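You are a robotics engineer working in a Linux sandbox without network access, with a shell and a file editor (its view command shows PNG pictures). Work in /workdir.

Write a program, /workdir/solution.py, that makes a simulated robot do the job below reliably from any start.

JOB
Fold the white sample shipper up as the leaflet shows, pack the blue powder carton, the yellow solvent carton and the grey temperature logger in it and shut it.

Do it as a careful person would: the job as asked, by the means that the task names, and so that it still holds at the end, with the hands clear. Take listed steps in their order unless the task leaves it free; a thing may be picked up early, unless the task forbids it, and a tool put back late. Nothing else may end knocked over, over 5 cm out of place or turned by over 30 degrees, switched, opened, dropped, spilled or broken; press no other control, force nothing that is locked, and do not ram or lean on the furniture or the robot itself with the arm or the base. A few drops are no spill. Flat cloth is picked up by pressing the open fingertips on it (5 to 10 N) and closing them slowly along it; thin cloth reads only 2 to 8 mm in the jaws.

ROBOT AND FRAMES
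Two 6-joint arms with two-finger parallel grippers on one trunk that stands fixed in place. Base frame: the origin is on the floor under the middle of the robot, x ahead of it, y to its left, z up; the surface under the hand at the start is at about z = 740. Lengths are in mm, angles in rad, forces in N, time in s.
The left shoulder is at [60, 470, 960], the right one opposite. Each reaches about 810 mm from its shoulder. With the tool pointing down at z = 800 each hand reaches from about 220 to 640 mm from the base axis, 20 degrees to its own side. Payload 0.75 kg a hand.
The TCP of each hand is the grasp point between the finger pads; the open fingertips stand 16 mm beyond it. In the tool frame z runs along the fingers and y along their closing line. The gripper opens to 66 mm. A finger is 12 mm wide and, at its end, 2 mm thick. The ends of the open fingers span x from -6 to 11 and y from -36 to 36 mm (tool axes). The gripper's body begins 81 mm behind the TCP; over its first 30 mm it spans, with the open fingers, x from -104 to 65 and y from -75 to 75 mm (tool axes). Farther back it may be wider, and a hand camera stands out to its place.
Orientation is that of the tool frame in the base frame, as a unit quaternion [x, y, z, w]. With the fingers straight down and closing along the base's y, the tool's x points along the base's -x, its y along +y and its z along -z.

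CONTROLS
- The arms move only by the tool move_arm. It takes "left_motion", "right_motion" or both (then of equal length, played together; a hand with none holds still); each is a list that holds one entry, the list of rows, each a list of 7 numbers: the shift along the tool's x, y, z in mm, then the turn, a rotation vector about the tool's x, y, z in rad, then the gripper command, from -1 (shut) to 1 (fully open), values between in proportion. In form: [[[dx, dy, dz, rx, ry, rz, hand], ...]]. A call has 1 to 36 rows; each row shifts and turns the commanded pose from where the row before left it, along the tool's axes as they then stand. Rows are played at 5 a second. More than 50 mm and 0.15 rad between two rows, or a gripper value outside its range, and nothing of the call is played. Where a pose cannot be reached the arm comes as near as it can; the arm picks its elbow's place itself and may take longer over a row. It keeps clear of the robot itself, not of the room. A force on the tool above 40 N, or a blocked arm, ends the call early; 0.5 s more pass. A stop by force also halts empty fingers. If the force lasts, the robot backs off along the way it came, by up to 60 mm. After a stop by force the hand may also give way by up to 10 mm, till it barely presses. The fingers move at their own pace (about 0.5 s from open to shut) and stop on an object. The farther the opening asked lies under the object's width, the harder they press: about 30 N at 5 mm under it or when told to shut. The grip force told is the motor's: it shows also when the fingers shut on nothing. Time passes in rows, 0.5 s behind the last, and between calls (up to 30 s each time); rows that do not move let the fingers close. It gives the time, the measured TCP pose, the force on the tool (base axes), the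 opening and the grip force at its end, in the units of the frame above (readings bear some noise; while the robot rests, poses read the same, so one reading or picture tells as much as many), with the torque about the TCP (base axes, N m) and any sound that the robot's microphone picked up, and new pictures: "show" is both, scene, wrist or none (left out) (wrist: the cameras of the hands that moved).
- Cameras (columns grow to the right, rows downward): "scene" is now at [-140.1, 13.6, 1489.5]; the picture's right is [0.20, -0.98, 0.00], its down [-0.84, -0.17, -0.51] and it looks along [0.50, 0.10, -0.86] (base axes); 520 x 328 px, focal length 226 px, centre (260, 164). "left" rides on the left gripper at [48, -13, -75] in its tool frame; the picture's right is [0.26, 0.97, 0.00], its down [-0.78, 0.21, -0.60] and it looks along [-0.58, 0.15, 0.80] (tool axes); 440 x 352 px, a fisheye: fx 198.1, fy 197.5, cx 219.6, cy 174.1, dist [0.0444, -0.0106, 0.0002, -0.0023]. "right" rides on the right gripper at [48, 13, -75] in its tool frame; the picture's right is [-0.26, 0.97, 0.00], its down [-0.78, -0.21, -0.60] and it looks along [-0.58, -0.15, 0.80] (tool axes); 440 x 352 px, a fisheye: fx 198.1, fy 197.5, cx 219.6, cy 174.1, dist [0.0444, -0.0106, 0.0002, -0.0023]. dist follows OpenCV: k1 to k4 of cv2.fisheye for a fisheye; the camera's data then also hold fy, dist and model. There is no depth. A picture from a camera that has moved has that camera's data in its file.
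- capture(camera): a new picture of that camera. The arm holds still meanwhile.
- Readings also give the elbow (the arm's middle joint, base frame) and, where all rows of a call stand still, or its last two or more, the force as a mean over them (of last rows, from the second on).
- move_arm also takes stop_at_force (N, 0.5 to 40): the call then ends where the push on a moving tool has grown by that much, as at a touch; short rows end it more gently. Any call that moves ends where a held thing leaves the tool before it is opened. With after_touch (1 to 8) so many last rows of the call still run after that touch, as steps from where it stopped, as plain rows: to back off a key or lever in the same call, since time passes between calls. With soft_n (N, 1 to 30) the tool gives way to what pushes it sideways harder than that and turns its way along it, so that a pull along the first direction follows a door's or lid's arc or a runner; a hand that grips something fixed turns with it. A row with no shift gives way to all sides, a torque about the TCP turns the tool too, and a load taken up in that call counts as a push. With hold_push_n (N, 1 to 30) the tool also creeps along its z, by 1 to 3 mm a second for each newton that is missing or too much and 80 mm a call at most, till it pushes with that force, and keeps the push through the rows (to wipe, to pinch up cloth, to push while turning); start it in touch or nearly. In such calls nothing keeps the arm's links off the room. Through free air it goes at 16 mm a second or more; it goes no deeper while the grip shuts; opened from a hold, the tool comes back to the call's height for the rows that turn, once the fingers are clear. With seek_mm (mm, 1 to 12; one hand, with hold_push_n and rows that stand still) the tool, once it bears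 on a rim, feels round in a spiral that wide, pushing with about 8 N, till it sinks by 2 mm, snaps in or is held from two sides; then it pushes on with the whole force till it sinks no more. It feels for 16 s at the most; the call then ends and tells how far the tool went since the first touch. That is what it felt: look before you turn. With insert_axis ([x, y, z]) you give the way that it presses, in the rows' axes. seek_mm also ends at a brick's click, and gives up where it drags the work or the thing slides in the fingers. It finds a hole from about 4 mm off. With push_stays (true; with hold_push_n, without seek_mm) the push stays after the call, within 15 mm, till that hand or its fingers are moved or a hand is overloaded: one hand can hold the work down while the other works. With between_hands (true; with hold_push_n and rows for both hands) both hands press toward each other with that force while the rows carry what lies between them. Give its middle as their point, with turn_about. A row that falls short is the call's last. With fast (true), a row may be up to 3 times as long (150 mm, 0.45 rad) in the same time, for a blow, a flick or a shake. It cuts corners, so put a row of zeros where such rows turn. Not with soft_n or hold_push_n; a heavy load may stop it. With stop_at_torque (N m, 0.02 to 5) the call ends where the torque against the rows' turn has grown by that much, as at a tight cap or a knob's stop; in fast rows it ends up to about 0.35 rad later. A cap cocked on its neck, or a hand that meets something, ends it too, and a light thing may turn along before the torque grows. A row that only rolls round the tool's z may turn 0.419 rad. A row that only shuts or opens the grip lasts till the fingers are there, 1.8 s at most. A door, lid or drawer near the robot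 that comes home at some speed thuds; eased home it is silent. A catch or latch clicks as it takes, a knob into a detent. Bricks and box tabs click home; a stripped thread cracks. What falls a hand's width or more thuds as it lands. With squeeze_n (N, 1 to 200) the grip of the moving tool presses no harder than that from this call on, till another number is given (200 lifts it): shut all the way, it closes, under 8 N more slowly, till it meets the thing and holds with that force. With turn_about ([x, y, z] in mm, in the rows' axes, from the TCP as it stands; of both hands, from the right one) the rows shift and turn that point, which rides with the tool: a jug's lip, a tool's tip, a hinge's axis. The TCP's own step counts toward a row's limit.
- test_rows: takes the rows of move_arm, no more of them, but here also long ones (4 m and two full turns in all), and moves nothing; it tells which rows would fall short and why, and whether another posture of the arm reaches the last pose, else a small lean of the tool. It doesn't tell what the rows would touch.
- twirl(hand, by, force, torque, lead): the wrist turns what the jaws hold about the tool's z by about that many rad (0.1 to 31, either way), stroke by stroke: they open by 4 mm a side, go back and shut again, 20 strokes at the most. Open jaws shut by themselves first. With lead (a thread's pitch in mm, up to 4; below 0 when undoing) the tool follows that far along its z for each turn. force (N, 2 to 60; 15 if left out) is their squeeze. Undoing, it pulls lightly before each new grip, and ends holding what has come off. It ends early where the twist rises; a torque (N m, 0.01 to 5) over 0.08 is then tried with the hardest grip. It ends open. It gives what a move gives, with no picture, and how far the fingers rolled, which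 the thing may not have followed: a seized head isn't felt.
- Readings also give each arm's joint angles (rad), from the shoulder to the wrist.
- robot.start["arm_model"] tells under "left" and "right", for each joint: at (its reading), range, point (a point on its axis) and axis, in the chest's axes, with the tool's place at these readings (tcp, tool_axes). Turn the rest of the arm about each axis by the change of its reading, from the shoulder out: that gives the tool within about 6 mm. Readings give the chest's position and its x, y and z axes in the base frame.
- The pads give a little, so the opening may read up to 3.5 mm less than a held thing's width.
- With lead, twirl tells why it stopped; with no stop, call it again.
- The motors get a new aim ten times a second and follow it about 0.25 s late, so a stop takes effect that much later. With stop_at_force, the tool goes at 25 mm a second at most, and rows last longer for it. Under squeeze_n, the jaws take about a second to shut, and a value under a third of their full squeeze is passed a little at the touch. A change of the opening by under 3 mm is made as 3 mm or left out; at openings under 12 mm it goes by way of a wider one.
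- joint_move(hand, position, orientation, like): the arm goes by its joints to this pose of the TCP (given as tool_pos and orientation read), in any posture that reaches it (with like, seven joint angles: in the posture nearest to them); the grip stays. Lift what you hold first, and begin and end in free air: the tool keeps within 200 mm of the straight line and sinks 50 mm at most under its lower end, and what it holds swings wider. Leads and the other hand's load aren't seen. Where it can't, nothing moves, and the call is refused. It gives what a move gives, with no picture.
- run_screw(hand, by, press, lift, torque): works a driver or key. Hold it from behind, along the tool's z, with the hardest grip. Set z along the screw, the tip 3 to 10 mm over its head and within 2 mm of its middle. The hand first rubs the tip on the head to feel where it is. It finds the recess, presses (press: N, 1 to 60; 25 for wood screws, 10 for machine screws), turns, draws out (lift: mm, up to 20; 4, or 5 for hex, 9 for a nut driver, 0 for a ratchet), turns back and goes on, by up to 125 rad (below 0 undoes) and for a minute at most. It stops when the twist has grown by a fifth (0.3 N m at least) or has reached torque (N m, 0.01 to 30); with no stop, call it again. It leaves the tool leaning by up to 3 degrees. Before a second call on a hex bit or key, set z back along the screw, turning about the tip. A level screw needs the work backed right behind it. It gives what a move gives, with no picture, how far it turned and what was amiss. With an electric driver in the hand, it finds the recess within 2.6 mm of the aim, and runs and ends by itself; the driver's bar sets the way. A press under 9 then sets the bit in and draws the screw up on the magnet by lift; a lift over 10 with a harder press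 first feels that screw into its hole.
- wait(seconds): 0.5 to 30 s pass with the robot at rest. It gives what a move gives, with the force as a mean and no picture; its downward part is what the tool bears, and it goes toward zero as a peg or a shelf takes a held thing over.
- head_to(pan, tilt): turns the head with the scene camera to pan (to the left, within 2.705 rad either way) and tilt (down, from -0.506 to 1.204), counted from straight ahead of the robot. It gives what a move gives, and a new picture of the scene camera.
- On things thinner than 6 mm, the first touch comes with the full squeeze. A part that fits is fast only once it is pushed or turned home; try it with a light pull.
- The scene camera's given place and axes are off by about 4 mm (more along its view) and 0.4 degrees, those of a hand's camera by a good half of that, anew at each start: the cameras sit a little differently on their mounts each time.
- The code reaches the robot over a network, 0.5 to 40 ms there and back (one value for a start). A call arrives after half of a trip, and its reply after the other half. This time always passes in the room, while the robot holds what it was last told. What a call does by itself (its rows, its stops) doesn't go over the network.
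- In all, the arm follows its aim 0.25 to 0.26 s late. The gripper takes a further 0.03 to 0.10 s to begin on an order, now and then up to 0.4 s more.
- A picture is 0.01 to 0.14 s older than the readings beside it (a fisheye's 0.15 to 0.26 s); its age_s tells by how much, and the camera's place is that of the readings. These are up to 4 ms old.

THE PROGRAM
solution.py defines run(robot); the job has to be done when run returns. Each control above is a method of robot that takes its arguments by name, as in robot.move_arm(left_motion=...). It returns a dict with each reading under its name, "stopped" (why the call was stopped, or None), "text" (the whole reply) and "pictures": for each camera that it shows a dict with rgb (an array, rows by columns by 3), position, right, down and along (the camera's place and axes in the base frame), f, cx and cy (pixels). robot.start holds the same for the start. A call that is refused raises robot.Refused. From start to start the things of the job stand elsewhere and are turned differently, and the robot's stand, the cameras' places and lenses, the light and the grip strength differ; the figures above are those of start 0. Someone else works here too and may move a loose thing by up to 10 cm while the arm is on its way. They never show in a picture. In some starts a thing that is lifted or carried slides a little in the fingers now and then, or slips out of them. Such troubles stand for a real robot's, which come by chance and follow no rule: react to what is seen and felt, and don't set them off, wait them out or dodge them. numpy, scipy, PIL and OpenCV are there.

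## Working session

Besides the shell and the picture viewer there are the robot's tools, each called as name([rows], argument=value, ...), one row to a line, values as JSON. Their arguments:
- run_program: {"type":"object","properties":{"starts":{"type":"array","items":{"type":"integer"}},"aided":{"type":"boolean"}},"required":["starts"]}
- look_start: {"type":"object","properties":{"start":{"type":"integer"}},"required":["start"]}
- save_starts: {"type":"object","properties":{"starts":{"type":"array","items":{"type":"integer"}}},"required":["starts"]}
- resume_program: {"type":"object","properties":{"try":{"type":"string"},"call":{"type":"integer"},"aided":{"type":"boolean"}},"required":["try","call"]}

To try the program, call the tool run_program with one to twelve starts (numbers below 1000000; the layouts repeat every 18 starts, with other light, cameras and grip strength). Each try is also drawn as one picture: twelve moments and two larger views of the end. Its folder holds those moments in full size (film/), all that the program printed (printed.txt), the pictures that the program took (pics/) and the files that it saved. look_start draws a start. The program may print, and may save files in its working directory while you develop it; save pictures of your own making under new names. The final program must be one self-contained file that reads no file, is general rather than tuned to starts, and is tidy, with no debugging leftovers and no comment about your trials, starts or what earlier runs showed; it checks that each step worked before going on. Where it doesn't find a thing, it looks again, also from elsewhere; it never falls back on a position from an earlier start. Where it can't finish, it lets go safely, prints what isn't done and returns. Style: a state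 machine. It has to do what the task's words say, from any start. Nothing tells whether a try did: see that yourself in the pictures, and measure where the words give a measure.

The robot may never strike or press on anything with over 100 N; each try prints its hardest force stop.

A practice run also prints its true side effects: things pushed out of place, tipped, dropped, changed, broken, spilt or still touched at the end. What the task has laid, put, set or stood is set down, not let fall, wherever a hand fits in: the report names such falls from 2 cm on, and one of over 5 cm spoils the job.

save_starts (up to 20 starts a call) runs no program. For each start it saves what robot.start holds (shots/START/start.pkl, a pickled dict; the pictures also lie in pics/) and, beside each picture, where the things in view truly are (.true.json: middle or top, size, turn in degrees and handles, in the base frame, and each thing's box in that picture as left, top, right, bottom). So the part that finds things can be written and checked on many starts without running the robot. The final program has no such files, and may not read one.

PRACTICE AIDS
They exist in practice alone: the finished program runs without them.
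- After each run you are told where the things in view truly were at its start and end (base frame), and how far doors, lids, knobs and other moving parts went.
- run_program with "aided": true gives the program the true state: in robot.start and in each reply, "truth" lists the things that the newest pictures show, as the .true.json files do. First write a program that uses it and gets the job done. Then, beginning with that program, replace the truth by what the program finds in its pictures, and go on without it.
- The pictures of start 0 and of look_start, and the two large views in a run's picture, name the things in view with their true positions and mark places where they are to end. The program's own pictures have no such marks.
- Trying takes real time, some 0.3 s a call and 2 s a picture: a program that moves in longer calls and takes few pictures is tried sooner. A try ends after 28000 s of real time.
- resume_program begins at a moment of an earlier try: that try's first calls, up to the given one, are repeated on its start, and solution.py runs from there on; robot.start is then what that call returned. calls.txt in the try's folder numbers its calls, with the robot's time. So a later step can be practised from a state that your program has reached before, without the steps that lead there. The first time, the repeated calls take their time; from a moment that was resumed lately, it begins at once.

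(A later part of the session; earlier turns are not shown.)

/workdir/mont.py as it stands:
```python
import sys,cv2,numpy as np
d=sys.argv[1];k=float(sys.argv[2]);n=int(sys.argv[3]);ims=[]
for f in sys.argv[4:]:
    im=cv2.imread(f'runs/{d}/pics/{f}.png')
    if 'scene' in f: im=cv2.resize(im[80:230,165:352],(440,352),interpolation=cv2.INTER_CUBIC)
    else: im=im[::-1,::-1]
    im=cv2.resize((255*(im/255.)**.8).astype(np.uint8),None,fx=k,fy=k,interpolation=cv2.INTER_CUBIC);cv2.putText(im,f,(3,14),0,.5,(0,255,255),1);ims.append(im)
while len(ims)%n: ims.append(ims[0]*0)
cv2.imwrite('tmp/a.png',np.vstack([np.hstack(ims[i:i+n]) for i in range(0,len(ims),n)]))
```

run_program(starts=[1,10,11,13,15,12], aided=true)

```text
start 1: the program ran to its end; ended at 784 s after 285 calls; force stops 0; side effects: none; picture: runs/042_start1/film.png
truly, at the start (base frame, mm): white sample shipper middle [424.0, 244.0, 741.0], turned 60.0 degrees; blue powder carton middle [278.0, -93.0, 755.0], turned 45.0 degrees; white sample shipper inside top [422.0, 244.0, 743.0], turned 60.0 degrees; yellow solvent carton middle [319.0, 62.0, 755.0], turned 129.0 degrees; grey temperature logger middle [497.0, -55.0, 749.0], turned 10.0 degrees; white sample shipper back wall middle [354.0, 284.0, 741.0], turned to -0.0 degrees (shut 90.0, open 0.0); white sample shipper left back ear middle [300.0, 191.0, 741.0], turned to 0.0 degrees (shut 90.0, open 0.0); white sample shipper lid middle [289.0, 322.0, 741.0], turned to -0.0 degrees (shut 90.0, open 0.0); white sample shipper left side middle [369.0, 150.0, 741.0], turned to 0.0 degrees (shut 90.0, open 0.0); white sample shipper right back ear middle [409.0, 377.0, 741.0], turned to 0.0 degrees (shut 90.0, open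 0.0); white sample shipper right side middle [478.0, 337.0, 741.0], turned to 0.0 degrees (shut 90.0, open 0.0); white sample shipper left lid wing middle [237.0, 239.0, 741.0], turned to 0.0 degrees (shut 90.0, open 0.0); white sample shipper front wall middle [493.0, 203.0, 741.0], turned to -0.0 degrees (shut 90.0, open 0.0); white sample shipper right lid wing middle [335.0, 408.0, 741.0], turned to 0.0 degrees (shut 90.0, open 0.0); white sample shipper wall top middle [515.0, 190.0, 741.0], turned to -0.0 degrees (shut 90.0, open 0.0); white sample shipper left front ear middle [441.0, 109.0, 741.0], turned to -0.0 degrees (shut 90.0, open 0.0)
truly, at the end (base frame, mm): white sample shipper middle [379.0, -429.0, 52.0], turned -24.0 degrees; blue powder carton middle [311.0, -240.0, 755.0], turned 0.0 degrees; white sample shipper inside top [379.0, -431.0, 50.0], turned -24.0 degrees; yellow solvent carton middle [491.0, -238.0, 755.0], turned 180.0 degrees; grey temperature logger middle [399.0, -240.0, 749.0], turned 2.0 degrees
truly, parts that move: white sample shipper back wall turns from 90 (shut) to 0 (open) degrees: -0 at the start, -2 to 3.4 on the way, -0.3 at the end; white sample shipper left back ear turns from 90 (shut) to 0 (open) degrees: 0 at the start, -7.9 to 150.3 on the way, 86.3 at the end; white sample shipper lid turns from 90 (shut) to 0 (open) degrees: -0 at the start, -0.3 to 0.5 on the way, 0.4 at the end; white sample shipper left side turns from 90 (shut) to 0 (open) degrees: 0 at the start, 0 to 138.2 on the way, 87.5 at the end; white sample shipper right back ear turns from 90 (shut) to 0 (open) degrees: 0 at the start, -1.7 to 147.2 on the way, 85.9 at the end; white sample shipper right side turns from 90 (shut) to 0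 (open) degrees: 0 at the start, 0 to 135.2 on the way, 87.5 at the end; white sample shipper left lid wing turns from 90 (shut) to 0 (open) degrees: 0 at the start, 0 to 1.3 on the way, 1.1 at the end; white sample shipper front wall turns from 90 (shut) to 0 (open) degrees: -0 at the start, -1.8 to 90.5 on the way, 88.5 at the end
126 SETBACK [('front_ears', 1569), ('ears', 1561), ('take', 1295), ('route', 1151)]
Setback while folding the front ears in: the right arm does not reach [ 258. -111.  825.].
173 SETBACK [('back_ears', 1577), ('ears', 1564)]
Setback while folding the back ears in: the left back ear has sprung back.
221 SETBACK [('lock', 1650), ('press_rim', 1640), ('track', 1045)]
Setback while locking the inner wall: the shipper is not as it was expected.
Setback while locking the inner wall: the shipper is not to be seen.
230 let_go.regain heard: thud
Setback while locking the inner wall: the shipper is not to be seen.
Setback while locking the inner wall: the shipper is not to be seen.
Setback while locking the inner wall: the shipper is not to be seen.
Setback while locking the inner wall: the shipper is not to be seen.
Setback while locking the inner wall: the shipper is not to be seen.
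Setback while locking the inner wall: the shipper is not to be seen.
Setback while locking the inner wall: the shipper is not to be seen.
Setback while locking the inner wall: the shipper is not to be seen.
Setback while locking the inner wall: the shipper is not to be seen.
Setback while locking the inner wall: the shipper is not to be seen.
Not done: locking the inner wall and all that follows.
END t=784 real=664 at 379 -429 -24 z52 tilt173 err -3 455 23 RBE86(+1) RS88(+2) LBE86(+1) LS88(+2) LFE89(-0) RFE89(-0) FW88(+2) WT53(+29) IW106(-9)

start 10: the program ran to its end; ended at 91 s after 38 calls; force stops 0; side effects: none; picture: runs/042_start10/film.png
truly, at the start (base frame, mm): white sample shipper middle [465.0, 260.0, 741.0], turned -13.0 degrees; blue powder carton middle [433.0, -108.0, 755.0], turned -106.0 degrees; white sample shipper inside top [466.0, 262.0, 743.0], turned -13.0 degrees; yellow solvent carton middle [514.0, -34.0, 755.0], turned -171.0 degrees; grey temperature logger middle [383.0, 52.0, 749.0], turned 150.0 degrees; white sample shipper left side middle [360.0, 284.0, 741.0], turned to 0.0 degrees (shut 90.0, open 0.0); white sample shipper left front ear middle [342.0, 204.0, 741.0], turned to -0.0 degrees (shut 90.0, open 0.0); white sample shipper left back ear middle [378.0, 363.0, 741.0], turned to 0.0 degrees (shut 90.0, open 0.0); white sample shipper inner wall middle [436.0, 134.0, 741.0], turned to 0.0 degrees (shut 90.0, open 0.0); white sample shipper front wall middle [447.0, 182.0, 741.0], turned to -0.0 degrees (shut 90.0, open 0.0); white sample shipper back wall middle [483.0, 339.0, 741.0], turned to -0.0 degrees (shut 90.0, open 0.0); white sample shipper wall top middle [442.0, 157.0, 741.0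], turned to -0.0 degrees (shut 90.0, open 0.0); white sample shipper left lid wing middle [406.0, 437.0, 741.0], turned to 0.0 degrees (shut 90.0, open 0.0); white sample shipper lid middle [500.0, 413.0, 741.0], turned to -0.0 degrees (shut 90.0, open 0.0); white sample shipper right side middle [571.0, 236.0, 741.0], turned to 0.0 degrees (shut 90.0, open 0.0); white sample shipper right front ear middle [552.0, 156.0, 741.0], turned to -0.0 degrees (shut 90.0, open 0.0)
truly, at the end (base frame, mm): white sample shipper middle [465.0, 260.0, 741.0], turned -13.0 degrees; blue powder carton middle [433.0, -108.0, 755.0], turned -106.0 degrees; white sample shipper inside top [466.0, 262.0, 743.0], turned -13.0 degrees; yellow solvent carton middle [514.0, -34.0, 755.0], turned -171.0 degrees; grey temperature logger middle [383.0, 52.0, 749.0], turned 150.0 degrees; white sample shipper inner wall middle [436.0, 134.0, 741.0], turned to 0.0 degrees (shut 90.0, open 0.0); white sample shipper wall top middle [442.0, 157.0, 741.0], turned to -0.0 degrees (shut 90.0, open 0.0); white sample shipper front wall middle [447.0, 182.0, 741.0], turned to -0.0 degrees (shut 90.0, open 0.0); white sample shipper right front ear middle [552.0, 156.0, 741.0], turned to -0.0 degrees (shut 90.0, open 0.0); white sample shipper left lid wing middle [406.0, 437.0, 741.0], turned to 0.0 degrees (shut 90.0, open 0.0); white sample shipper left back ear middle [378.0, 363.0, 741.0], turned to 0.0 degrees (shut 90.0, open 0.0); white sample shipper left front ear middle [342.0, 204.0, 741.0], turned to -0.0 degrees (shut 90.0, open 0.0); white sample shipper left side middle [360.0, 284.0, 741.0], turned to 0.0 degrees (shut 90.0, open 0.0); white sample shipper lid middle [500.0, 413.0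, 741.0], turned to -0.0 degrees (shut 90.0, open 0.0); white sample shipper back wall middle [483.0, 339.0, 741.0], turned to -0.0 degrees (shut 90.0, open 0.0); white sample shipper lid flap middle [516.0, 482.0, 741.0], turned to 0.0 degrees (shut 90.0, open 0.0)
truly, parts that move: white sample shipper left side turns from 90 (shut) to 0 (open) degrees: 0 at the start, 0 to 0 on the way, 0 at the end; white sample shipper left front ear turns from 90 (shut) to 0 (open) degrees: -0 at the start, -0 to -0 on the way, -0 at the end; white sample shipper left back ear turns from 90 (shut) to 0 (open) degrees: 0 at the start, 0 to 0 on the way, 0 at the end; white sample shipper inner wall turns from 90 (shut) to 0 (open) degrees: 0 at the start, 0 to 0 on the way, 0 at the end; white sample shipper front wall turns from 90 (shut) to 0 (open) degrees: -0 at the start, -0 to -0 on the way, -0 at the end; white sample shipper back wall turns from 90 (shut) to 0 (open) degrees: -0 at the start, -0 to -0 on the way, -0 at the end; white sample shipper wall top turns from 90 (shut) to 0 (open) degrees: -0 at the start, -0 to -0 on the way, -0 at the end; white sample shipper left lid wing turns from 90 (shut) to 0 (open) degrees: 0 at the start, 0 to 0 on the way, 0 at the end
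14 SETBACK [('clear', 1479), ('run', 1368)]
Setback while moving the items out of the way: the blue carton is not where it was.
22 SETBACK [('clear', 1479), ('run', 1368)]
Setback while moving the items out of the way: the blue carton is not where it was.
30 SETBACK [('clear', 1479), ('run', 1368)]
Setback while moving the items out of the way: the blue carton is not where it was.
38 SETBACK [('clear', 1479), ('run', 1368)]
END t=91 real=65 at 465 260 -13 err -0 -0 0

start 11: the program ran to its end; ended at 717 s after 226 calls; force stops 1, the hardest at 40 N; side effects: shipper is still touched; shipper front is still touched; shipper inner is still touched; picture: runs/042_start11/film.png
truly, at the start (base frame, mm): white sample shipper middle [456.0, 329.0, 741.0], turned -158.0 degrees; blue powder carton middle [469.0, -49.0, 755.0], turned -103.0 degrees; white sample shipper inside top [457.0, 327.0, 743.0], turned -158.0 degrees; yellow solvent carton middle [369.0, 71.0, 755.0], turned 96.0 degrees; grey temperature logger middle [268.0, -38.0, 749.0], turned 99.0 degrees; white sample shipper right lid wing middle [426.0, 145.0, 741.0], turned to 0.0 degrees (shut 90.0, open 0.0); white sample shipper right back ear middle [386.0, 214.0, 741.0], turned to 0.0 degrees (shut 90.0, open 0.0); white sample shipper right front ear middle [325.0, 365.0, 741.0], turned to -0.0 degrees (shut 90.0, open 0.0); white sample shipper front wall middle [426.0, 404.0, 741.0], turned to -0.0 degrees (shut 90.0, open 0.0); white sample shipper wall top middle [416.0, 427.0, 741.0], turned to -0.0 degrees (shut 90.0, open 0.0); white sample shipper right side middle [356.0, 288.0, 741.0], turned to 0.0 degrees (shut 90.0, open 0.0); white sample shipper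 inner wall middle [407.0, 449.0, 741.0], turned to 0.0 degrees (shut 90.0, open 0.0); white sample shipper lid flap middle [542.0, 118.0, 741.0], turned to 0.0 degrees (shut 90.0, open 0.0); white sample shipper lid middle [515.0, 184.0, 741.0], turned to -0.0 degrees (shut 90.0, open 0.0); white sample shipper back wall middle [487.0, 254.0, 741.0], turned to -0.0 degrees (shut 90.0, open 0.0); white sample shipper left front ear middle [525.0, 446.0, 741.0], turned to -0.0 degrees (shut 90.0, open 0.0)
truly, at the end (base frame, mm): white sample shipper middle [372.0, 43.0, 744.0], turned 0.0 degrees; blue powder carton middle [305.0, -249.0, 755.0], turned 2.0 degrees; white sample shipper inside top [372.0, 45.0, 745.0], turned 0.0 degrees; yellow solvent carton middle [488.0, -245.0, 755.0], turned 180.0 degrees; grey temperature logger middle [396.0, -248.0, 749.0], turned 180.0 degrees; white sample shipper front wall middle [372.0, -17.0, 768.0], turned to 85.0 degrees (shut 90.0, open 0.0); white sample shipper back wall middle [373.0, 124.0, 741.0], turned to 2.3 degrees (shut 90.0, open 0.0); white sample shipper wall top middle [372.0, -18.0, 792.0], turned to 5.8 degrees (shut 90.0, open 0.0); white sample shipper inner wall middle [372.0, -14.0, 816.0], turned to 9.0 degrees (shut 90.0, open 0.0); white sample shipper right front ear middle [435.0, -13.0, 772.0], turned to 88.4 degrees (shut 90.0, open 0.0); white sample shipper left back ear middle [306.0, 102.0, 767.0], turned to 85.9 degrees (shut 90.0, open 0.0); white sample shipper right back ear middle [439.0, 101.0, 767.0], turned to 85.8 degrees (shut 90.0, open 0.0); white sample shipper left front ear middle [308.0, -12.0, 772.0], turned to 88.8 degrees (shut 90.0, open 0.0); white sample shipper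 lid middle [373.0, 199.0, 742.0], turned to -0.1 degrees (shut 90.0, open 0.0); white sample shipper right side middle [463.0, 43.0, 765.0], turned to 79.3 degrees (shut 90.0, open 0.0); white sample shipper left side middle [282.0, 44.0, 765.0], turned to 80.1 degrees (shut 90.0, open 0.0)
truly, parts that move: white sample shipper right lid wing turns from 90 (shut) to 0 (open) degrees: 0 at the start, 0 to 1 on the way, 0.9 at the end; white sample shipper right back ear turns from 90 (shut) to 0 (open) degrees: 0 at the start, -1.3 to 149 on the way, 85.8 at the end; white sample shipper right front ear turns from 90 (shut) to 0 (open) degrees: -0 at the start, -1.9 to 149.2 on the way, 88.4 at the end; white sample shipper front wall turns from 90 (shut) to 0 (open) degrees: -0 at the start, -2.6 to 91.8 on the way, 85 at the end; white sample shipper wall top turns from 90 (shut) to 0 (open) degrees: -0 at the start, -0.5 to 54.4 on the way, 5.8 at the end; white sample shipper right side turns from 90 (shut) to 0 (open) degrees: 0 at the start, 0 to 134.8 on the way, 79.3 at the end; white sample shipper inner wall turns from 90 (shut) to 0 (open) degrees: 0 at the start, 0 to 41.9 on the way, 9 at the end; white sample shipper lid flap turns from 90 (shut) to 0 (open) degrees: 0 at the start, 0 to 0.7 on the way, 0.6 at the end
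156 SETBACK [('front_wall', 1603)]
Setback while raising the front wall: the front wall stays down.
182 SETBACK [('front_wall', 1623), ('play', 975)]
Setback while raising the front wall: a move ended early: stopped in row 35 (right hand): the force on the tool passed its limit at 40 N (the readings are from after the stop); the commanded pose is now the measured one.
204 SETBACK [('front_wall', 1626)]
Setback while raising the front wall: the inner wall is not folded against the front wall.
226 SETBACK [('front_wall', 1626)]
END t=717 real=600 at 372 43 0 z744 tilt2 err 1 -2 -1 RFE88(-1) IW9(+28) WT6(-11) FW85(-36) RS79(-0) RBE86(+0) LFE89(-1) LS80(-1) LBE86(+0)

start 13: the program ran to its end; ended at 190 s after 64 calls; force stops 0; side effects: none; picture: runs/042_start13/film.png
truly, at the start (base frame, mm): white sample shipper middle [561.0, 250.0, 741.0], turned 0.0 degrees; blue powder carton middle [521.0, -51.0, 755.0], turned 76.0 degrees; white sample shipper inside top [561.0, 252.0, 743.0], turned 0.0 degrees; yellow solvent carton middle [375.0, 153.0, 755.0], turned -8.0 degrees; grey temperature logger middle [401.0, -36.0, 749.0], turned -91.0 degrees; white sample shipper left back ear middle [453.0, 331.0, 741.0], turned to 0.0 degrees (shut 90.0, open 0.0); white sample shipper left side middle [453.0, 251.0, 741.0], turned to 0.0 degrees (shut 90.0, open 0.0); white sample shipper left lid wing middle [464.0, 410.0, 741.0], turned to 0.0 degrees (shut 90.0, open 0.0); white sample shipper back wall middle [561.0, 331.0, 741.0], turned to -0.0 degrees (shut 90.0, open 0.0); white sample shipper left front ear middle [452.0, 168.0, 741.0], turned to -0.0 degrees (shut 90.0, open 0.0); white sample shipper lid middle [562.0, 407.0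, 741.0], turned to -0.0 degrees (shut 90.0, open 0.0); white sample shipper lid flap middle [562.0, 478.0, 741.0], turned to 0.0 degrees (shut 90.0, open 0.0); white sample shipper front wall middle [560.0, 170.0, 741.0], turned to -0.0 degrees (shut 90.0, open 0.0); white sample shipper wall top middle [560.0, 145.0, 741.0], turned to -0.0 degrees (shut 90.0, open 0.0); white sample shipper inner wall middle [560.0, 120.0, 741.0], turned to 0.0 degrees (shut 90.0, open 0.0); white sample shipper right back ear middle [669.0, 330.0, 741.0], turned to 0.0 degrees (shut 90.0, open 0.0)
truly, at the end (base frame, mm): white sample shipper middle [453.0, 27.0, 742.0], turned 10.0 degrees; blue powder carton middle [355.0, -248.0, 755.0], turned 179.0 degrees; white sample shipper inside top [453.0, 29.0, 743.0], turned 10.0 degrees; yellow solvent carton middle [533.0, -249.0, 755.0], turned 179.0 degrees; grey temperature logger middle [446.0, -249.0, 749.0], turned -1.0 degrees; white sample shipper lid middle [426.0, 181.0, 742.0], turned to -0.0 degrees (shut 90.0, open 0.0); white sample shipper back wall middle [439.0, 107.0, 742.0], turned to -0.0 degrees (shut 90.0, open 0.0); white sample shipper front wall middle [468.0, -52.0, 742.0], turned to 0.1 degrees (shut 90.0, open 0.0); white sample shipper wall top middle [472.0, -76.0, 742.0], turned to -0.0 degrees (shut 90.0, open 0.0); white sample shipper right side middle [560.0, 47.0, 742.0], turned to 0.5 degrees (shut 90.0, open 0.0); white sample shipper left lid wing middle [329.0, 167.0, 742.0], turned to 0.1 degrees (shut 90.0, open 0.0); white sample shipper right front ear middle [574.0, -35.0, 742.0], turned to 0.2 degrees (shut 90.0, open 0.0); white sample shipper left back ear middle [333.0, 87.0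, 742.0], turned to 0.2 degrees (shut 90.0, open 0.0); white sample shipper inner wall middle [477.0, -101.0, 742.0], turned to -0.0 degrees (shut 90.0, open 0.0); white sample shipper lid flap middle [413.0, 251.0, 741.0], turned to 0.0 degrees (shut 90.0, open 0.0); white sample shipper right lid wing middle [521.0, 201.0, 742.0], turned to 0.1 degrees (shut 90.0, open 0.0)
truly, parts that move: white sample shipper left back ear turns from 90 (shut) to 0 (open) degrees: 0 at the start, 0 to 0.2 on the way, 0.2 at the end; white sample shipper left side turns from 90 (shut) to 0 (open) degrees: 0 at the start, 0 to 0.2 on the way, 0.2 at the end; white sample shipper left lid wing turns from 90 (shut) to 0 (open) degrees: 0 at the start, 0 to 0.1 on the way, 0.1 at the end; white sample shipper back wall turns from 90 (shut) to 0 (open) degrees: -0 at the start, -0 to 0.1 on the way, -0 at the end; white sample shipper left front ear turns from 90 (shut) to 0 (open) degrees: -0 at the start, -0 to -0 on the way, 0 at the end; white sample shipper lid turns from 90 (shut) to 0 (open) degrees: -0 at the start, -0 to -0 on the way, -0 at the end; white sample shipper lid flap turns from 90 (shut) to 0 (open) degrees: 0 at the start, 0 to 0 on the way, 0 at the end; white sample shipper front wall turns from 90 (shut) to 0 (open) degrees: -0 at the start, -0 to 0.1 on the way, 0.1 at the end
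43 SETBACK [('place', 1540), ('slide', 1533), ('stroke', 1504), ('<genexpr>', 1504)]
Setback while bringing the blank between the hands: the right arm does not reach [490.   7. 762.].
50 SETBACK [('place', 1540), ('slide', 1533), ('stroke', 1504), ('<genexpr>', 1504)]
Setback while bringing the blank between the hands: the right arm does not reach [490.   7. 762.].
57 SETBACK [('place', 1540), ('slide', 1533), ('stroke', 1504), ('<genexpr>', 1504)]
Setback while bringing the blank between the hands: the right arm does not reach [490.   6. 762.].
64 SETBACK [('place', 1540), ('slide', 1533), ('stroke', 1504), ('<genexpr>', 1504)]
END t=190 real=143 at 453 27 10 err 1 4 0

start 15: the program ran to its end; ended at 844 s after 257 calls; force stops 0; side effects: none; picture: runs/042_start15/film.png
truly, at the start (base frame, mm): white sample shipper middle [254.0, 307.0, 741.0], turned 24.0 degrees; blue powder carton middle [462.0, -83.0, 755.0], turned 167.0 degrees; white sample shipper inside top [253.0, 308.0, 743.0], turned 24.0 degrees; yellow solvent carton middle [442.0, 12.0, 755.0], turned -86.0 degrees; grey temperature logger middle [286.0, -24.0, 749.0], turned -121.0 degrees; white sample shipper right back ear middle [319.0, 425.0, 741.0], turned to 0.0 degrees (shut 90.0, open 0.0); white sample shipper right side middle [353.0, 352.0, 741.0], turned to 0.0 degrees (shut 90.0, open 0.0); white sample shipper right lid wing middle [277.0, 492.0, 741.0], turned to 0.0 degrees (shut 90.0, open 0.0); white sample shipper back wall middle [221.0, 380.0, 741.0], turned to -0.0 degrees (shut 90.0, open 0.0); white sample shipper right front ear middle [387.0, 276.0, 741.0], turned to -0.0 degrees (shut 90.0, open 0.0); white sample shipper lid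 middle [189.0, 449.0, 741.0], turned to -0.0 degrees (shut 90.0, open 0.0); white sample shipper inner wall middle [308.0, 189.0, 741.0], turned to -0.0 degrees (shut 90.0, open 0.0); white sample shipper lid flap middle [160.0, 514.0, 741.0], turned to 0.0 degrees (shut 90.0, open 0.0); white sample shipper left front ear middle [190.0, 187.0, 741.0], turned to -0.0 degrees (shut 90.0, open 0.0); white sample shipper wall top middle [298.0, 211.0, 741.0], turned to -0.0 degrees (shut 90.0, open 0.0); white sample shipper front wall middle [288.0, 233.0, 741.0], turned to -0.0 degrees (shut 90.0, open 0.0)
truly, at the end (base frame, mm): white sample shipper inside top [380.0, -41.0, 743.0], turned -2.0 degrees; white sample shipper wall top middle [377.0, -99.0, 785.0], turned to 82.5 degrees (shut 90.0, open 0.0); shipper leaflet middle [692.0, 375.0, 873.0], turned -84.0 degrees; white sample shipper front wall middle [377.0, -102.0, 763.0], turned to 89.3 degrees (shut 90.0, open 0.0); white sample shipper inner wall middle [377.0, -95.0, 764.0], turned to 96.5 degrees (shut 90.0, open 0.0); white sample shipper lid flap middle [377.0, -90.0, 767.0], turned to 86.4 degrees (shut 90.0, open 0.0)
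truly, parts that move: white sample shipper right back ear turns from 90 (shut) to 0 (open) degrees: 0 at the start, -2.4 to 146.9 on the way, 89.4 at the end; white sample shipper right side turns from 90 (shut) to 0 (open) degrees: 0 at the start, 0 to 135.6 on the way, 89.1 at the end; white sample shipper right lid wing turns from 90 (shut) to 0 (open) degrees: 0 at the start, -2 to 151.5 on the way, 87.4 at the end; white sample shipper back wall turns from 90 (shut) to 0 (open) degrees: -0 at the start, -1.1 to 90.6 on the way, 87.1 at the end; white sample shipper right front ear turns from 90 (shut) to 0 (open) degrees: -0 at the start, -2.4 to 150 on the way, 89.6 at the end; white sample shipper lid turns from 90 (shut) to 0 (open) degrees: -0 at the start, -0.1 to 93 on the way, 93 at the end; white sample shipper inner wall turns from 90 (shut) to 0 (open) degrees: -0 at the start, -0 to 110.4 on the way, 96.5 at the end; white sample shipper lid flap turns from 90 (shut) to 0 (open) degrees: 0 at the start, -13.2 to 102.7 on the way, 86.4 at the end
116 SETBACK [('front_ears', 1569), ('ears', 1561), ('take', 1300), ('line', 864)]
Setback while folding the front ears in: the right arm does not reach [ 264. -111.  803.].
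187 press_rim.play heard: click, click
END t=844 real=729 at 379 -43 -2 err 1 4 1 RBE89(-3) RW87(+1) BW87(-4) LID93(+3) RS89(-0) FL86(+1) RFE90(-4) FW89(-0) LS89(+4) WT82(-0) IW96(+1) LFE90(-3) LBE89(-2) LW88(+2)

start 12: the program ran to its end; ended at 601 s after 219 calls; force stops 0; side effects: shipper inner is still touched; picture: runs/042_start12/film.png
truly, at the start (base frame, mm): white sample shipper middle [515.0, 213.0, 741.0], turned 120.0 degrees; blue powder carton middle [406.0, -81.0, 755.0], turned 157.0 degrees; white sample shipper inside top [513.0, 213.0, 743.0], turned 120.0 degrees; yellow solvent carton middle [518.0, -163.0, 755.0], turned -64.0 degrees; grey temperature logger middle [541.0, -23.0, 749.0], turned -116.0 degrees; white sample shipper right back ear middle [392.0, 267.0, 741.0], turned to 0.0 degrees (shut 90.0, open 0.0); white sample shipper right lid wing middle [329.0, 218.0, 741.0], turned to 0.0 degrees (shut 90.0, open 0.0); white sample shipper back wall middle [445.0, 173.0, 741.0], turned to -0.0 degrees (shut 90.0, open 0.0); white sample shipper right side middle [461.0, 307.0, 741.0], turned to 0.0 degrees (shut 90.0, open 0.0); white sample shipper lid middle [380.0, 135.0, 741.0], turned to -0.0 degrees (shut 90.0, open 0.0); white sample shipper lid flap middle [318.0, 99.0, 741.0], turned to 0.0 degrees (shut 90.0, open 0.0); white sample shipper right front ear middle [532.0, 348.0, 741.0], turned to -0.0 degrees (shut 90.0, open 0.0); white sample shipper front wall middle [585.0, 254.0, 741.0], turned to -0.0 degrees (shut 90.0, open 0.0); white sample shipper left back ear middle [500.0, 80.0, 741.0], turned to 0.0 degrees (shut 90.0, open 0.0); white sample shipper left lid wing middle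 [426.0, 49.0, 741.0], turned to 0.0 degrees (shut 90.0, open 0.0); white sample shipper wall top middle [606.0, 266.0, 741.0], turned to -0.0 degrees (shut 90.0, open 0.0)
truly, at the end (base frame, mm): white sample shipper middle [375.0, 36.0, 742.0], turned 0.0 degrees; blue powder carton middle [403.0, -250.0, 755.0], turned 179.0 degrees; white sample shipper inside top [375.0, 38.0, 743.0], turned 0.0 degrees; yellow solvent carton middle [313.0, -247.0, 755.0], turned 0.0 degrees; grey temperature logger middle [495.0, -251.0, 749.0], turned 0.0 degrees; white sample shipper inner wall middle [374.0, -94.0, 741.0], turned to 0.4 degrees (shut 90.0, open 0.0); white sample shipper wall top middle [374.0, -69.0, 741.0], turned to -0.2 degrees (shut 90.0, open 0.0); white sample shipper left back ear middle [280.0, 117.0, 761.0], turned to -1.2 degrees (shut 90.0, open 0.0); white sample shipper front wall middle [375.0, -44.0, 741.0], turned to -0.1 degrees (shut 90.0, open 0.0); white sample shipper left lid wing middle [279.0, 196.0, 742.0], turned to 1.0 degrees (shut 90.0, open 0.0); white sample shipper right front ear middle [439.0, -21.0, 768.0], turned to 86.8 degrees (shut 90.0, open 0.0); white sample shipper left side middle [280.0, 37.0, 761.0], turned to 66.5 degrees (shut 90.0, open 0.0); white sample shipper left front ear middle [279.0, -46.0, 761.0], turned to -0.4 degrees (shut 90.0, open 0.0); white sample shipper back wall middle [376.0, 117.0, 742.0], turned to 0.0 degrees (shut 90.0, open 0.0); white sample shipper lid middle [376.0, 193.0, 741.0], turned to 0.0 degrees (shut 90.0, open 0.0); white sample shipper right side middle [466.0, 36.0, 763.0], turned to 78.3 degrees (shut 90.0, open 0.0)
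truly, parts that move: white sample shipper right back ear turns from 90 (shut) to 0 (open) degrees: 0 at the start, -0.4 to 0.7 on the way, -0.4 at the end; white sample shipper right lid wing turns from 90 (shut) to 0 (open) degrees: 0 at the start, 0 to 1.2 on the way, 1.2 at the end; white sample shipper back wall turns from 90 (shut) to 0 (open) degrees: -0 at the start, -1.3 to 0.2 on the way, 0 at the end; white sample shipper right side turns from 90 (shut) to 0 (open) degrees: 0 at the start, 0 to 133.6 on the way, 78.3 at the end; white sample shipper lid turns from 90 (shut) to 0 (open) degrees: -0 at the start, -0.3 to 1 on the way, 0 at the end; white sample shipper lid flap turns from 90 (shut) to 0 (open) degrees: 0 at the start, 0 to 0.9 on the way, 0.8 at the end; white sample shipper right front ear turns from 90 (shut) to 0 (open) degrees: -0 at the start, -0.9 to 149.4 on the way, 86.8 at the end; white sample shipper front wall turns from 90 (shut) to 0 (open) degrees: -0 at the start, -0.1 to 0.8 on the way, -0.1 at the end
28 SETBACK [('clear', 1479), ('run', 1384), ('back', 872), ('by', 868)]
Setback while moving the items out of the way: the right arm does not reach [ 509. -244.  780.].
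159 SETBACK [('front_ears', 1569), ('ears', 1561), ('take', 1295), ('route', 1151)]
Setback while folding the front ears in: the right arm does not reach [ 251. -110.  822.].
197 SETBACK [('back_ears', 1577), ('ears', 1561), ('take', 1300), ('play', 975)]
Setback while folding the back ears in: a move ended early: left hand out of reach, approached as far as the arm can: row 3 (row 3: the arm would meet the robot's body; short by 12.0 mm and 0.0 rad).
219 SETBACK [('back_ears', 1577), ('ears', 1561), ('take', 1300), ('play', 975)]
END t=601 real=474 at 375 36 0 err 0 4 0 RS78(+1) RFE87(+0) LS66(-1) LFE-0(+80)
```

```bash
cd /workdir; grep -v "miss\|stroke" runs/042_start1/log.txt | sed -n '12,200p' | cut -c1-190 | head -75
```

```text
== 24 CLEAR t=85 real=68
25 items blue 309 -241 0 (err -1 -1 0) yell 322 60 132 (err 3 -2 3) logg 399 -240 0 (err 0 -0 -2)
26 match 0.86 yell 321 59 129 (err 2 -3 0)
== 30 CLEAR t=104 real=82
31 items blue 308 -241 177 (err -2 -1 -3) yell 491 -240 0 (err -0 -2 0) logg 400 -241 0 (err 1 -1 -2)
== 31 PLACE t=105 real=84
32 drag.hold_down 240-0 at 424 244 60 err 2 -5 -0 
36 drag.find_box 125-0 at 393 49 64 err 1 -3 -1 
70 place.calibrate 179-0 at 342 2 -52 err 3 -4 0 
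70 cal 1799-0 at 342 2 -52 err 1 -4 -0  [ 0.2  0.1 -0.4  1.3 -1.2  0.9] [ 0.  -0.1  0.1 -1.9  0.7 -1.5]
== 70 SIDES t=206 real=170
71 sides.hold_down 214-0 at 342 2 -52 err 1 -4 -0 
73 sides.work 197-0 at 342 2 -52 err 3 -4 -0 
78 sides.work 186-0 187-0 187-0 at 345 -2 -52 err 2 -4 -0 LS29(-1)
84 sides.work 144-56 142-56 141-62 168-0 at 345 -2 -52 err 2 -4 0 LS81(-2)
93 sides.hold_down 170-0 at 335 3 -53 err 1 -3 -1 
95 sides.work 192-0 at 336 3 -53 err 0 -4 -1 
100 sides.work 182-0 182-0 183-0 at 336 3 -53 err 0 -3 -1 RS30(-1)
106 sides.work 143-45 107-69 167-0 163-0 at 335 4 -53 err 0 -4 -1 RS80(-2)
== 108 FRONT_EARS t=317 real=264
125 front_ears.hold_down 263-0 at 368 -18 -2 err 1 -3 -1 
126 SETBACK [('front_ears', 1569), ('ears', 1561), ('take', 1295), ('route', 1151)]
Setback while folding the front ears in: the right arm does not reach [ 258. -111.  825.].
132 recover.find_box 210-0 at 361 -7 -1 err 1 -3 -1 
137 recover.inspect 483-0 484-0 483-0 487-0 at 361 -7 -1 err 1 -4 -1 
137 recover.inspect 486-0 486-0 488-0 484-0 at 361 -7 -1 err 1 -4 -1 
137 recover.inspect 487-0 at 361 -7 -1 err 1 -4 -1 
== 137 FRONT_EARS t=387 real=322
144 front_ears.hold_down 263-0 at 367 -16 0 err 1 -4 -0 
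146 ears.take 171-0 at 368 -17 0 err 2 -4 -0 
151 ears.fold 219-0 208-0 199-0 at 368 -17 0 err 1 -4 -0 LFE86(+0)
152 ears.take 311-0 at 368 -17 0 err 0 -5 -0 
157 ears.fold 232-0 209-5 202-16 at 368 -17 0 err -0 -4 -0 RFE86(-0)
== 159 BACK_EARS t=469 real=387
166 back_ears.hold_down 321-0 at 374 40 1 err 0 -4 -0 
168 ears.take 189-0 at 374 40 1 err 2 -3 -0 
173 ears.fold 253-0 254-0 246-0 at 374 40 1 err 2 -4 -0 LBE86(-25)
173 SETBACK [('back_ears', 1577), ('ears', 1564)]
Setback while folding the back ears in: the left back ear has sprung back.
179 recover.find_box 213-0 at 366 26 0 err 1 -4 -0 LBE86(-25)
184 recover.inspect 498-0 498-0 498-0 496-0 at 366 26 0 err 1 -4 -0 LBE86(-16)
184 recover.inspect 498-0 499-0 500-0 500-0 at 366 26 0 err 1 -4 -0 LBE86(-16)
184 recover.inspect 499-0 at 366 26 0 err 1 -4 -0 LBE86(-16)
== 184 BACK_EARS t=548 real=450
191 back_ears.hold_down 319-0 at 373 41 0 err 1 -4 -0 LBE86(-16)
193 ears.take 263-0 at 373 41 0 err 3 -3 -0 LBE86(-16)
198 ears.fold 263-0 260-0 259-0 at 373 41 0 err 2 -4 -0 
199 ears.take 261-0 at 373 41 0 err 2 -4 -0 
204 ears.fold 267-0 256-5 246-12 at 373 41 0 err 2 -4 -0 RBE86(+1)
== 206 FRONT_WALL t=631 real=525
207 rock.take 230-0 at 373 40 0 err 2 -4 -0 
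211 front_wall.rock 240-0 240-0 238-0 at 374 33 -1 err 1 -3 -0 FW17(+1)
212 front_wall.hold_down 261-0 at 374 33 -1 err 2 -5 -0 
214 front_wall 231-0 at 376 30 -1 err -0 -4 -0 
== 220 LOCK t=685 real=584
221 lock.press_rim 0-202 at 429 -29 -91 z826 tilt1 err -53 55 90 RS88(+1) LS88(+1) LFE90(-1) RFE90(-1) FW90(-0) WT61(+21) IW118(-21)
221 SETBACK [('lock', 1650), ('press_rim', 1640), ('track', 1045)]
Setback while locking the inner wall: the shipper is not as it was expected.
Setback while locking the inner wall: the shipper is not to be seen.
230 let_go.regain heard: thud
Setback while locking the inner wall: the shipper is not to be seen.
Setback while locking the inner wall: the shipper is not to be seen.
Setback while locking the inner wall: the shipper is not to be seen.
Setback while locking the inner wall: the shipper is not to be seen.
Setback while locking the inner wall: the shipper is not to be seen.
Setback while locking the inner wall: the shipper is not to be seen.
Setback while locking the inner wall: the shipper is not to be seen.
Setback while locking the inner wall: the shipper is not to be seen.
Setback while locking the inner wall: the shipper is not to be seen.
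Setback while locking the inner wall: the shipper is not to be seen.
Not done: locking the inner wall and all that follows.
END t=784 real=664 at 379 -429 -24 z52 tilt173 err -3 455 23 RBE86(+1) RS88(+2) LBE86(+1) LS88(+2) LFE89(-0) RFE89(-0) FW88(+2) WT53(+29) IW106(-9)
```

View /workdir/runs/042_start1/film.png

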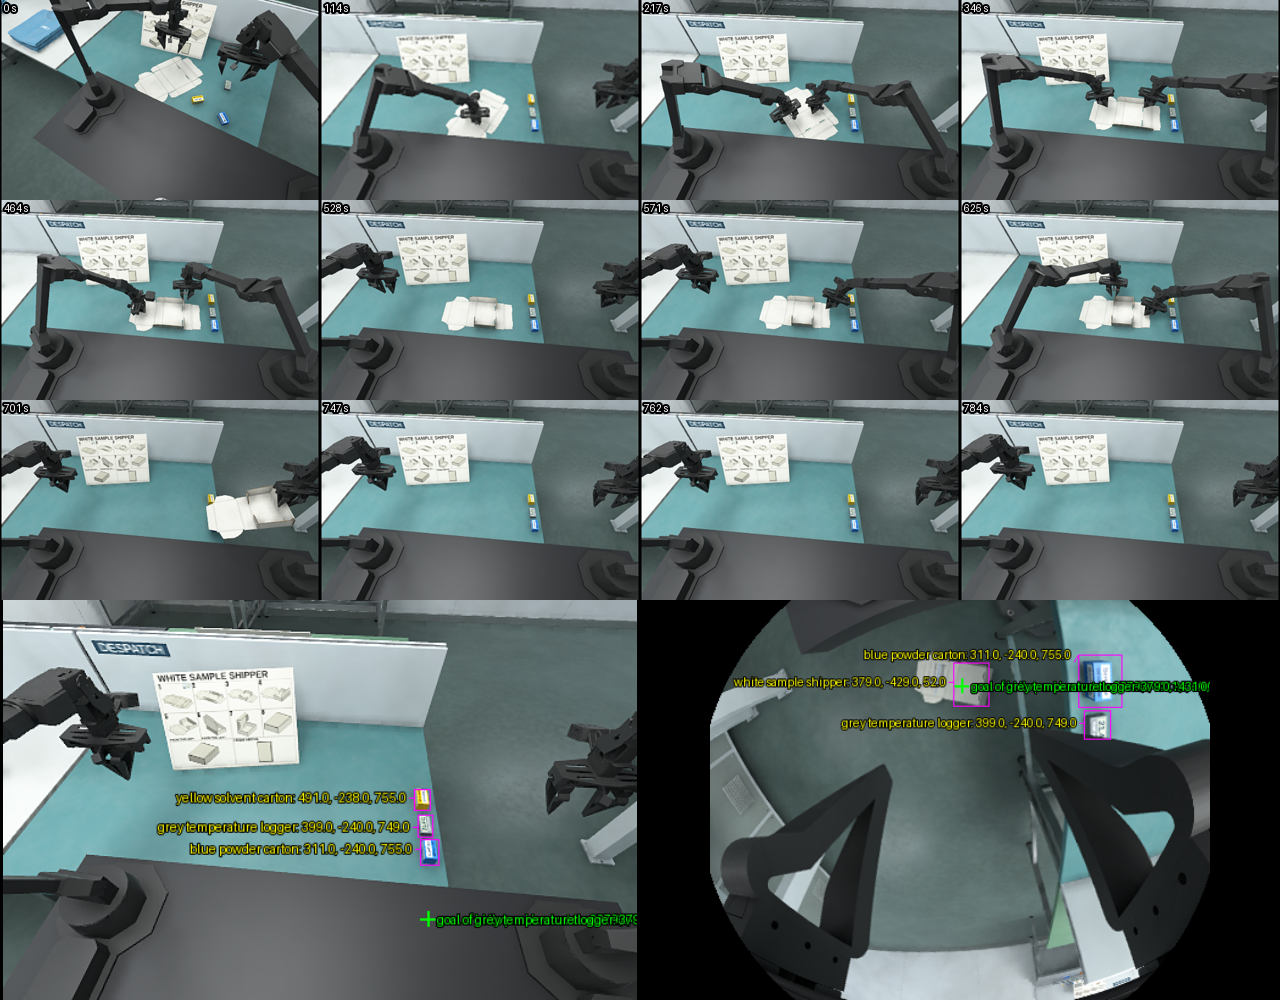

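```bash
cd /workdir && grep -n "" runs/042_start1/calls.txt | sed -n '1,3p;248,275p' | cut -c1-260; ls runs/042_start1/pics | grep png | sed -n '/^24[0-9]\|^25[0-9]\|^26[0-9]/p' | tr '\n' ' '
```

```text
1:1 1.3 s joint_move
2:2 3.6 s joint_move
3:3 4.9 s head_to
248:248 731.4 s head_to
249:249 733.9 s move_arm
250:250 734.7 s joint_move
251:251 737.0 s move_arm
252:252 737.7 s joint_move
253:253 738.4 s move_arm
254:254 739.4 s head_to
255:255 742.0 s move_arm
256:256 742.7 s joint_move
257:257 745.0 s move_arm
258:258 745.8 s joint_move
259:259 746.8 s head_to
260:260 749.3 s move_arm
261:261 750.0 s joint_move
262:262 752.3 s move_arm
263:263 753.1 s joint_move
264:264 753.8 s move_arm
265:265 754.8 s head_to
266:266 757.3 s move_arm
267:267 758.0 s joint_move
268:268 760.4 s move_arm
269:269 761.1 s joint_move
270:270 762.1 s head_to
271:271 764.6 s move_arm
272:272 765.4 s joint_move
273:273 767.7 s move_arm
274:274 768.4 s joint_move
275:275 769.5 s head_to
244_scene.png 249_scene.png 254_scene.png 260_scene.png 265_scene.png 
```

```bash
cd /workdir && sed -n '212,224p' runs/042_start1/calls.txt | tr '\n' ';'; python3 mont.py 042_start1 0.9 3 214_right 214_scene 221_right 221_scene 227_scene 211_left
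```

```text
212 657.7 s move_arm;213 660.1 s move_arm;214 663.2 s move_arm;215 671.1 s move_arm;216 673.6 s move_arm;217 678.1 s move_arm;218 680.0 s move_arm;219 681.5 s move_arm;220 685.3 s move_arm;221 689.4 s move_arm;222 691.9 s move_arm;223 692.6 s joint_move;224 695.4 s move_arm;[ WARN:0@0.013] global loadsave.cpp:275 findDecoder imread_('runs/042_start1/pics/214_right.png'): can't open/read file: check file path/integrity
Traceback (most recent call last):
  File "/workdir/mont.py", line 6, in <module>
    else: im=im[::-1,::-1]
             ~~^^^^^^^^^^^
TypeError: 'NoneType' object is not subscriptable
```

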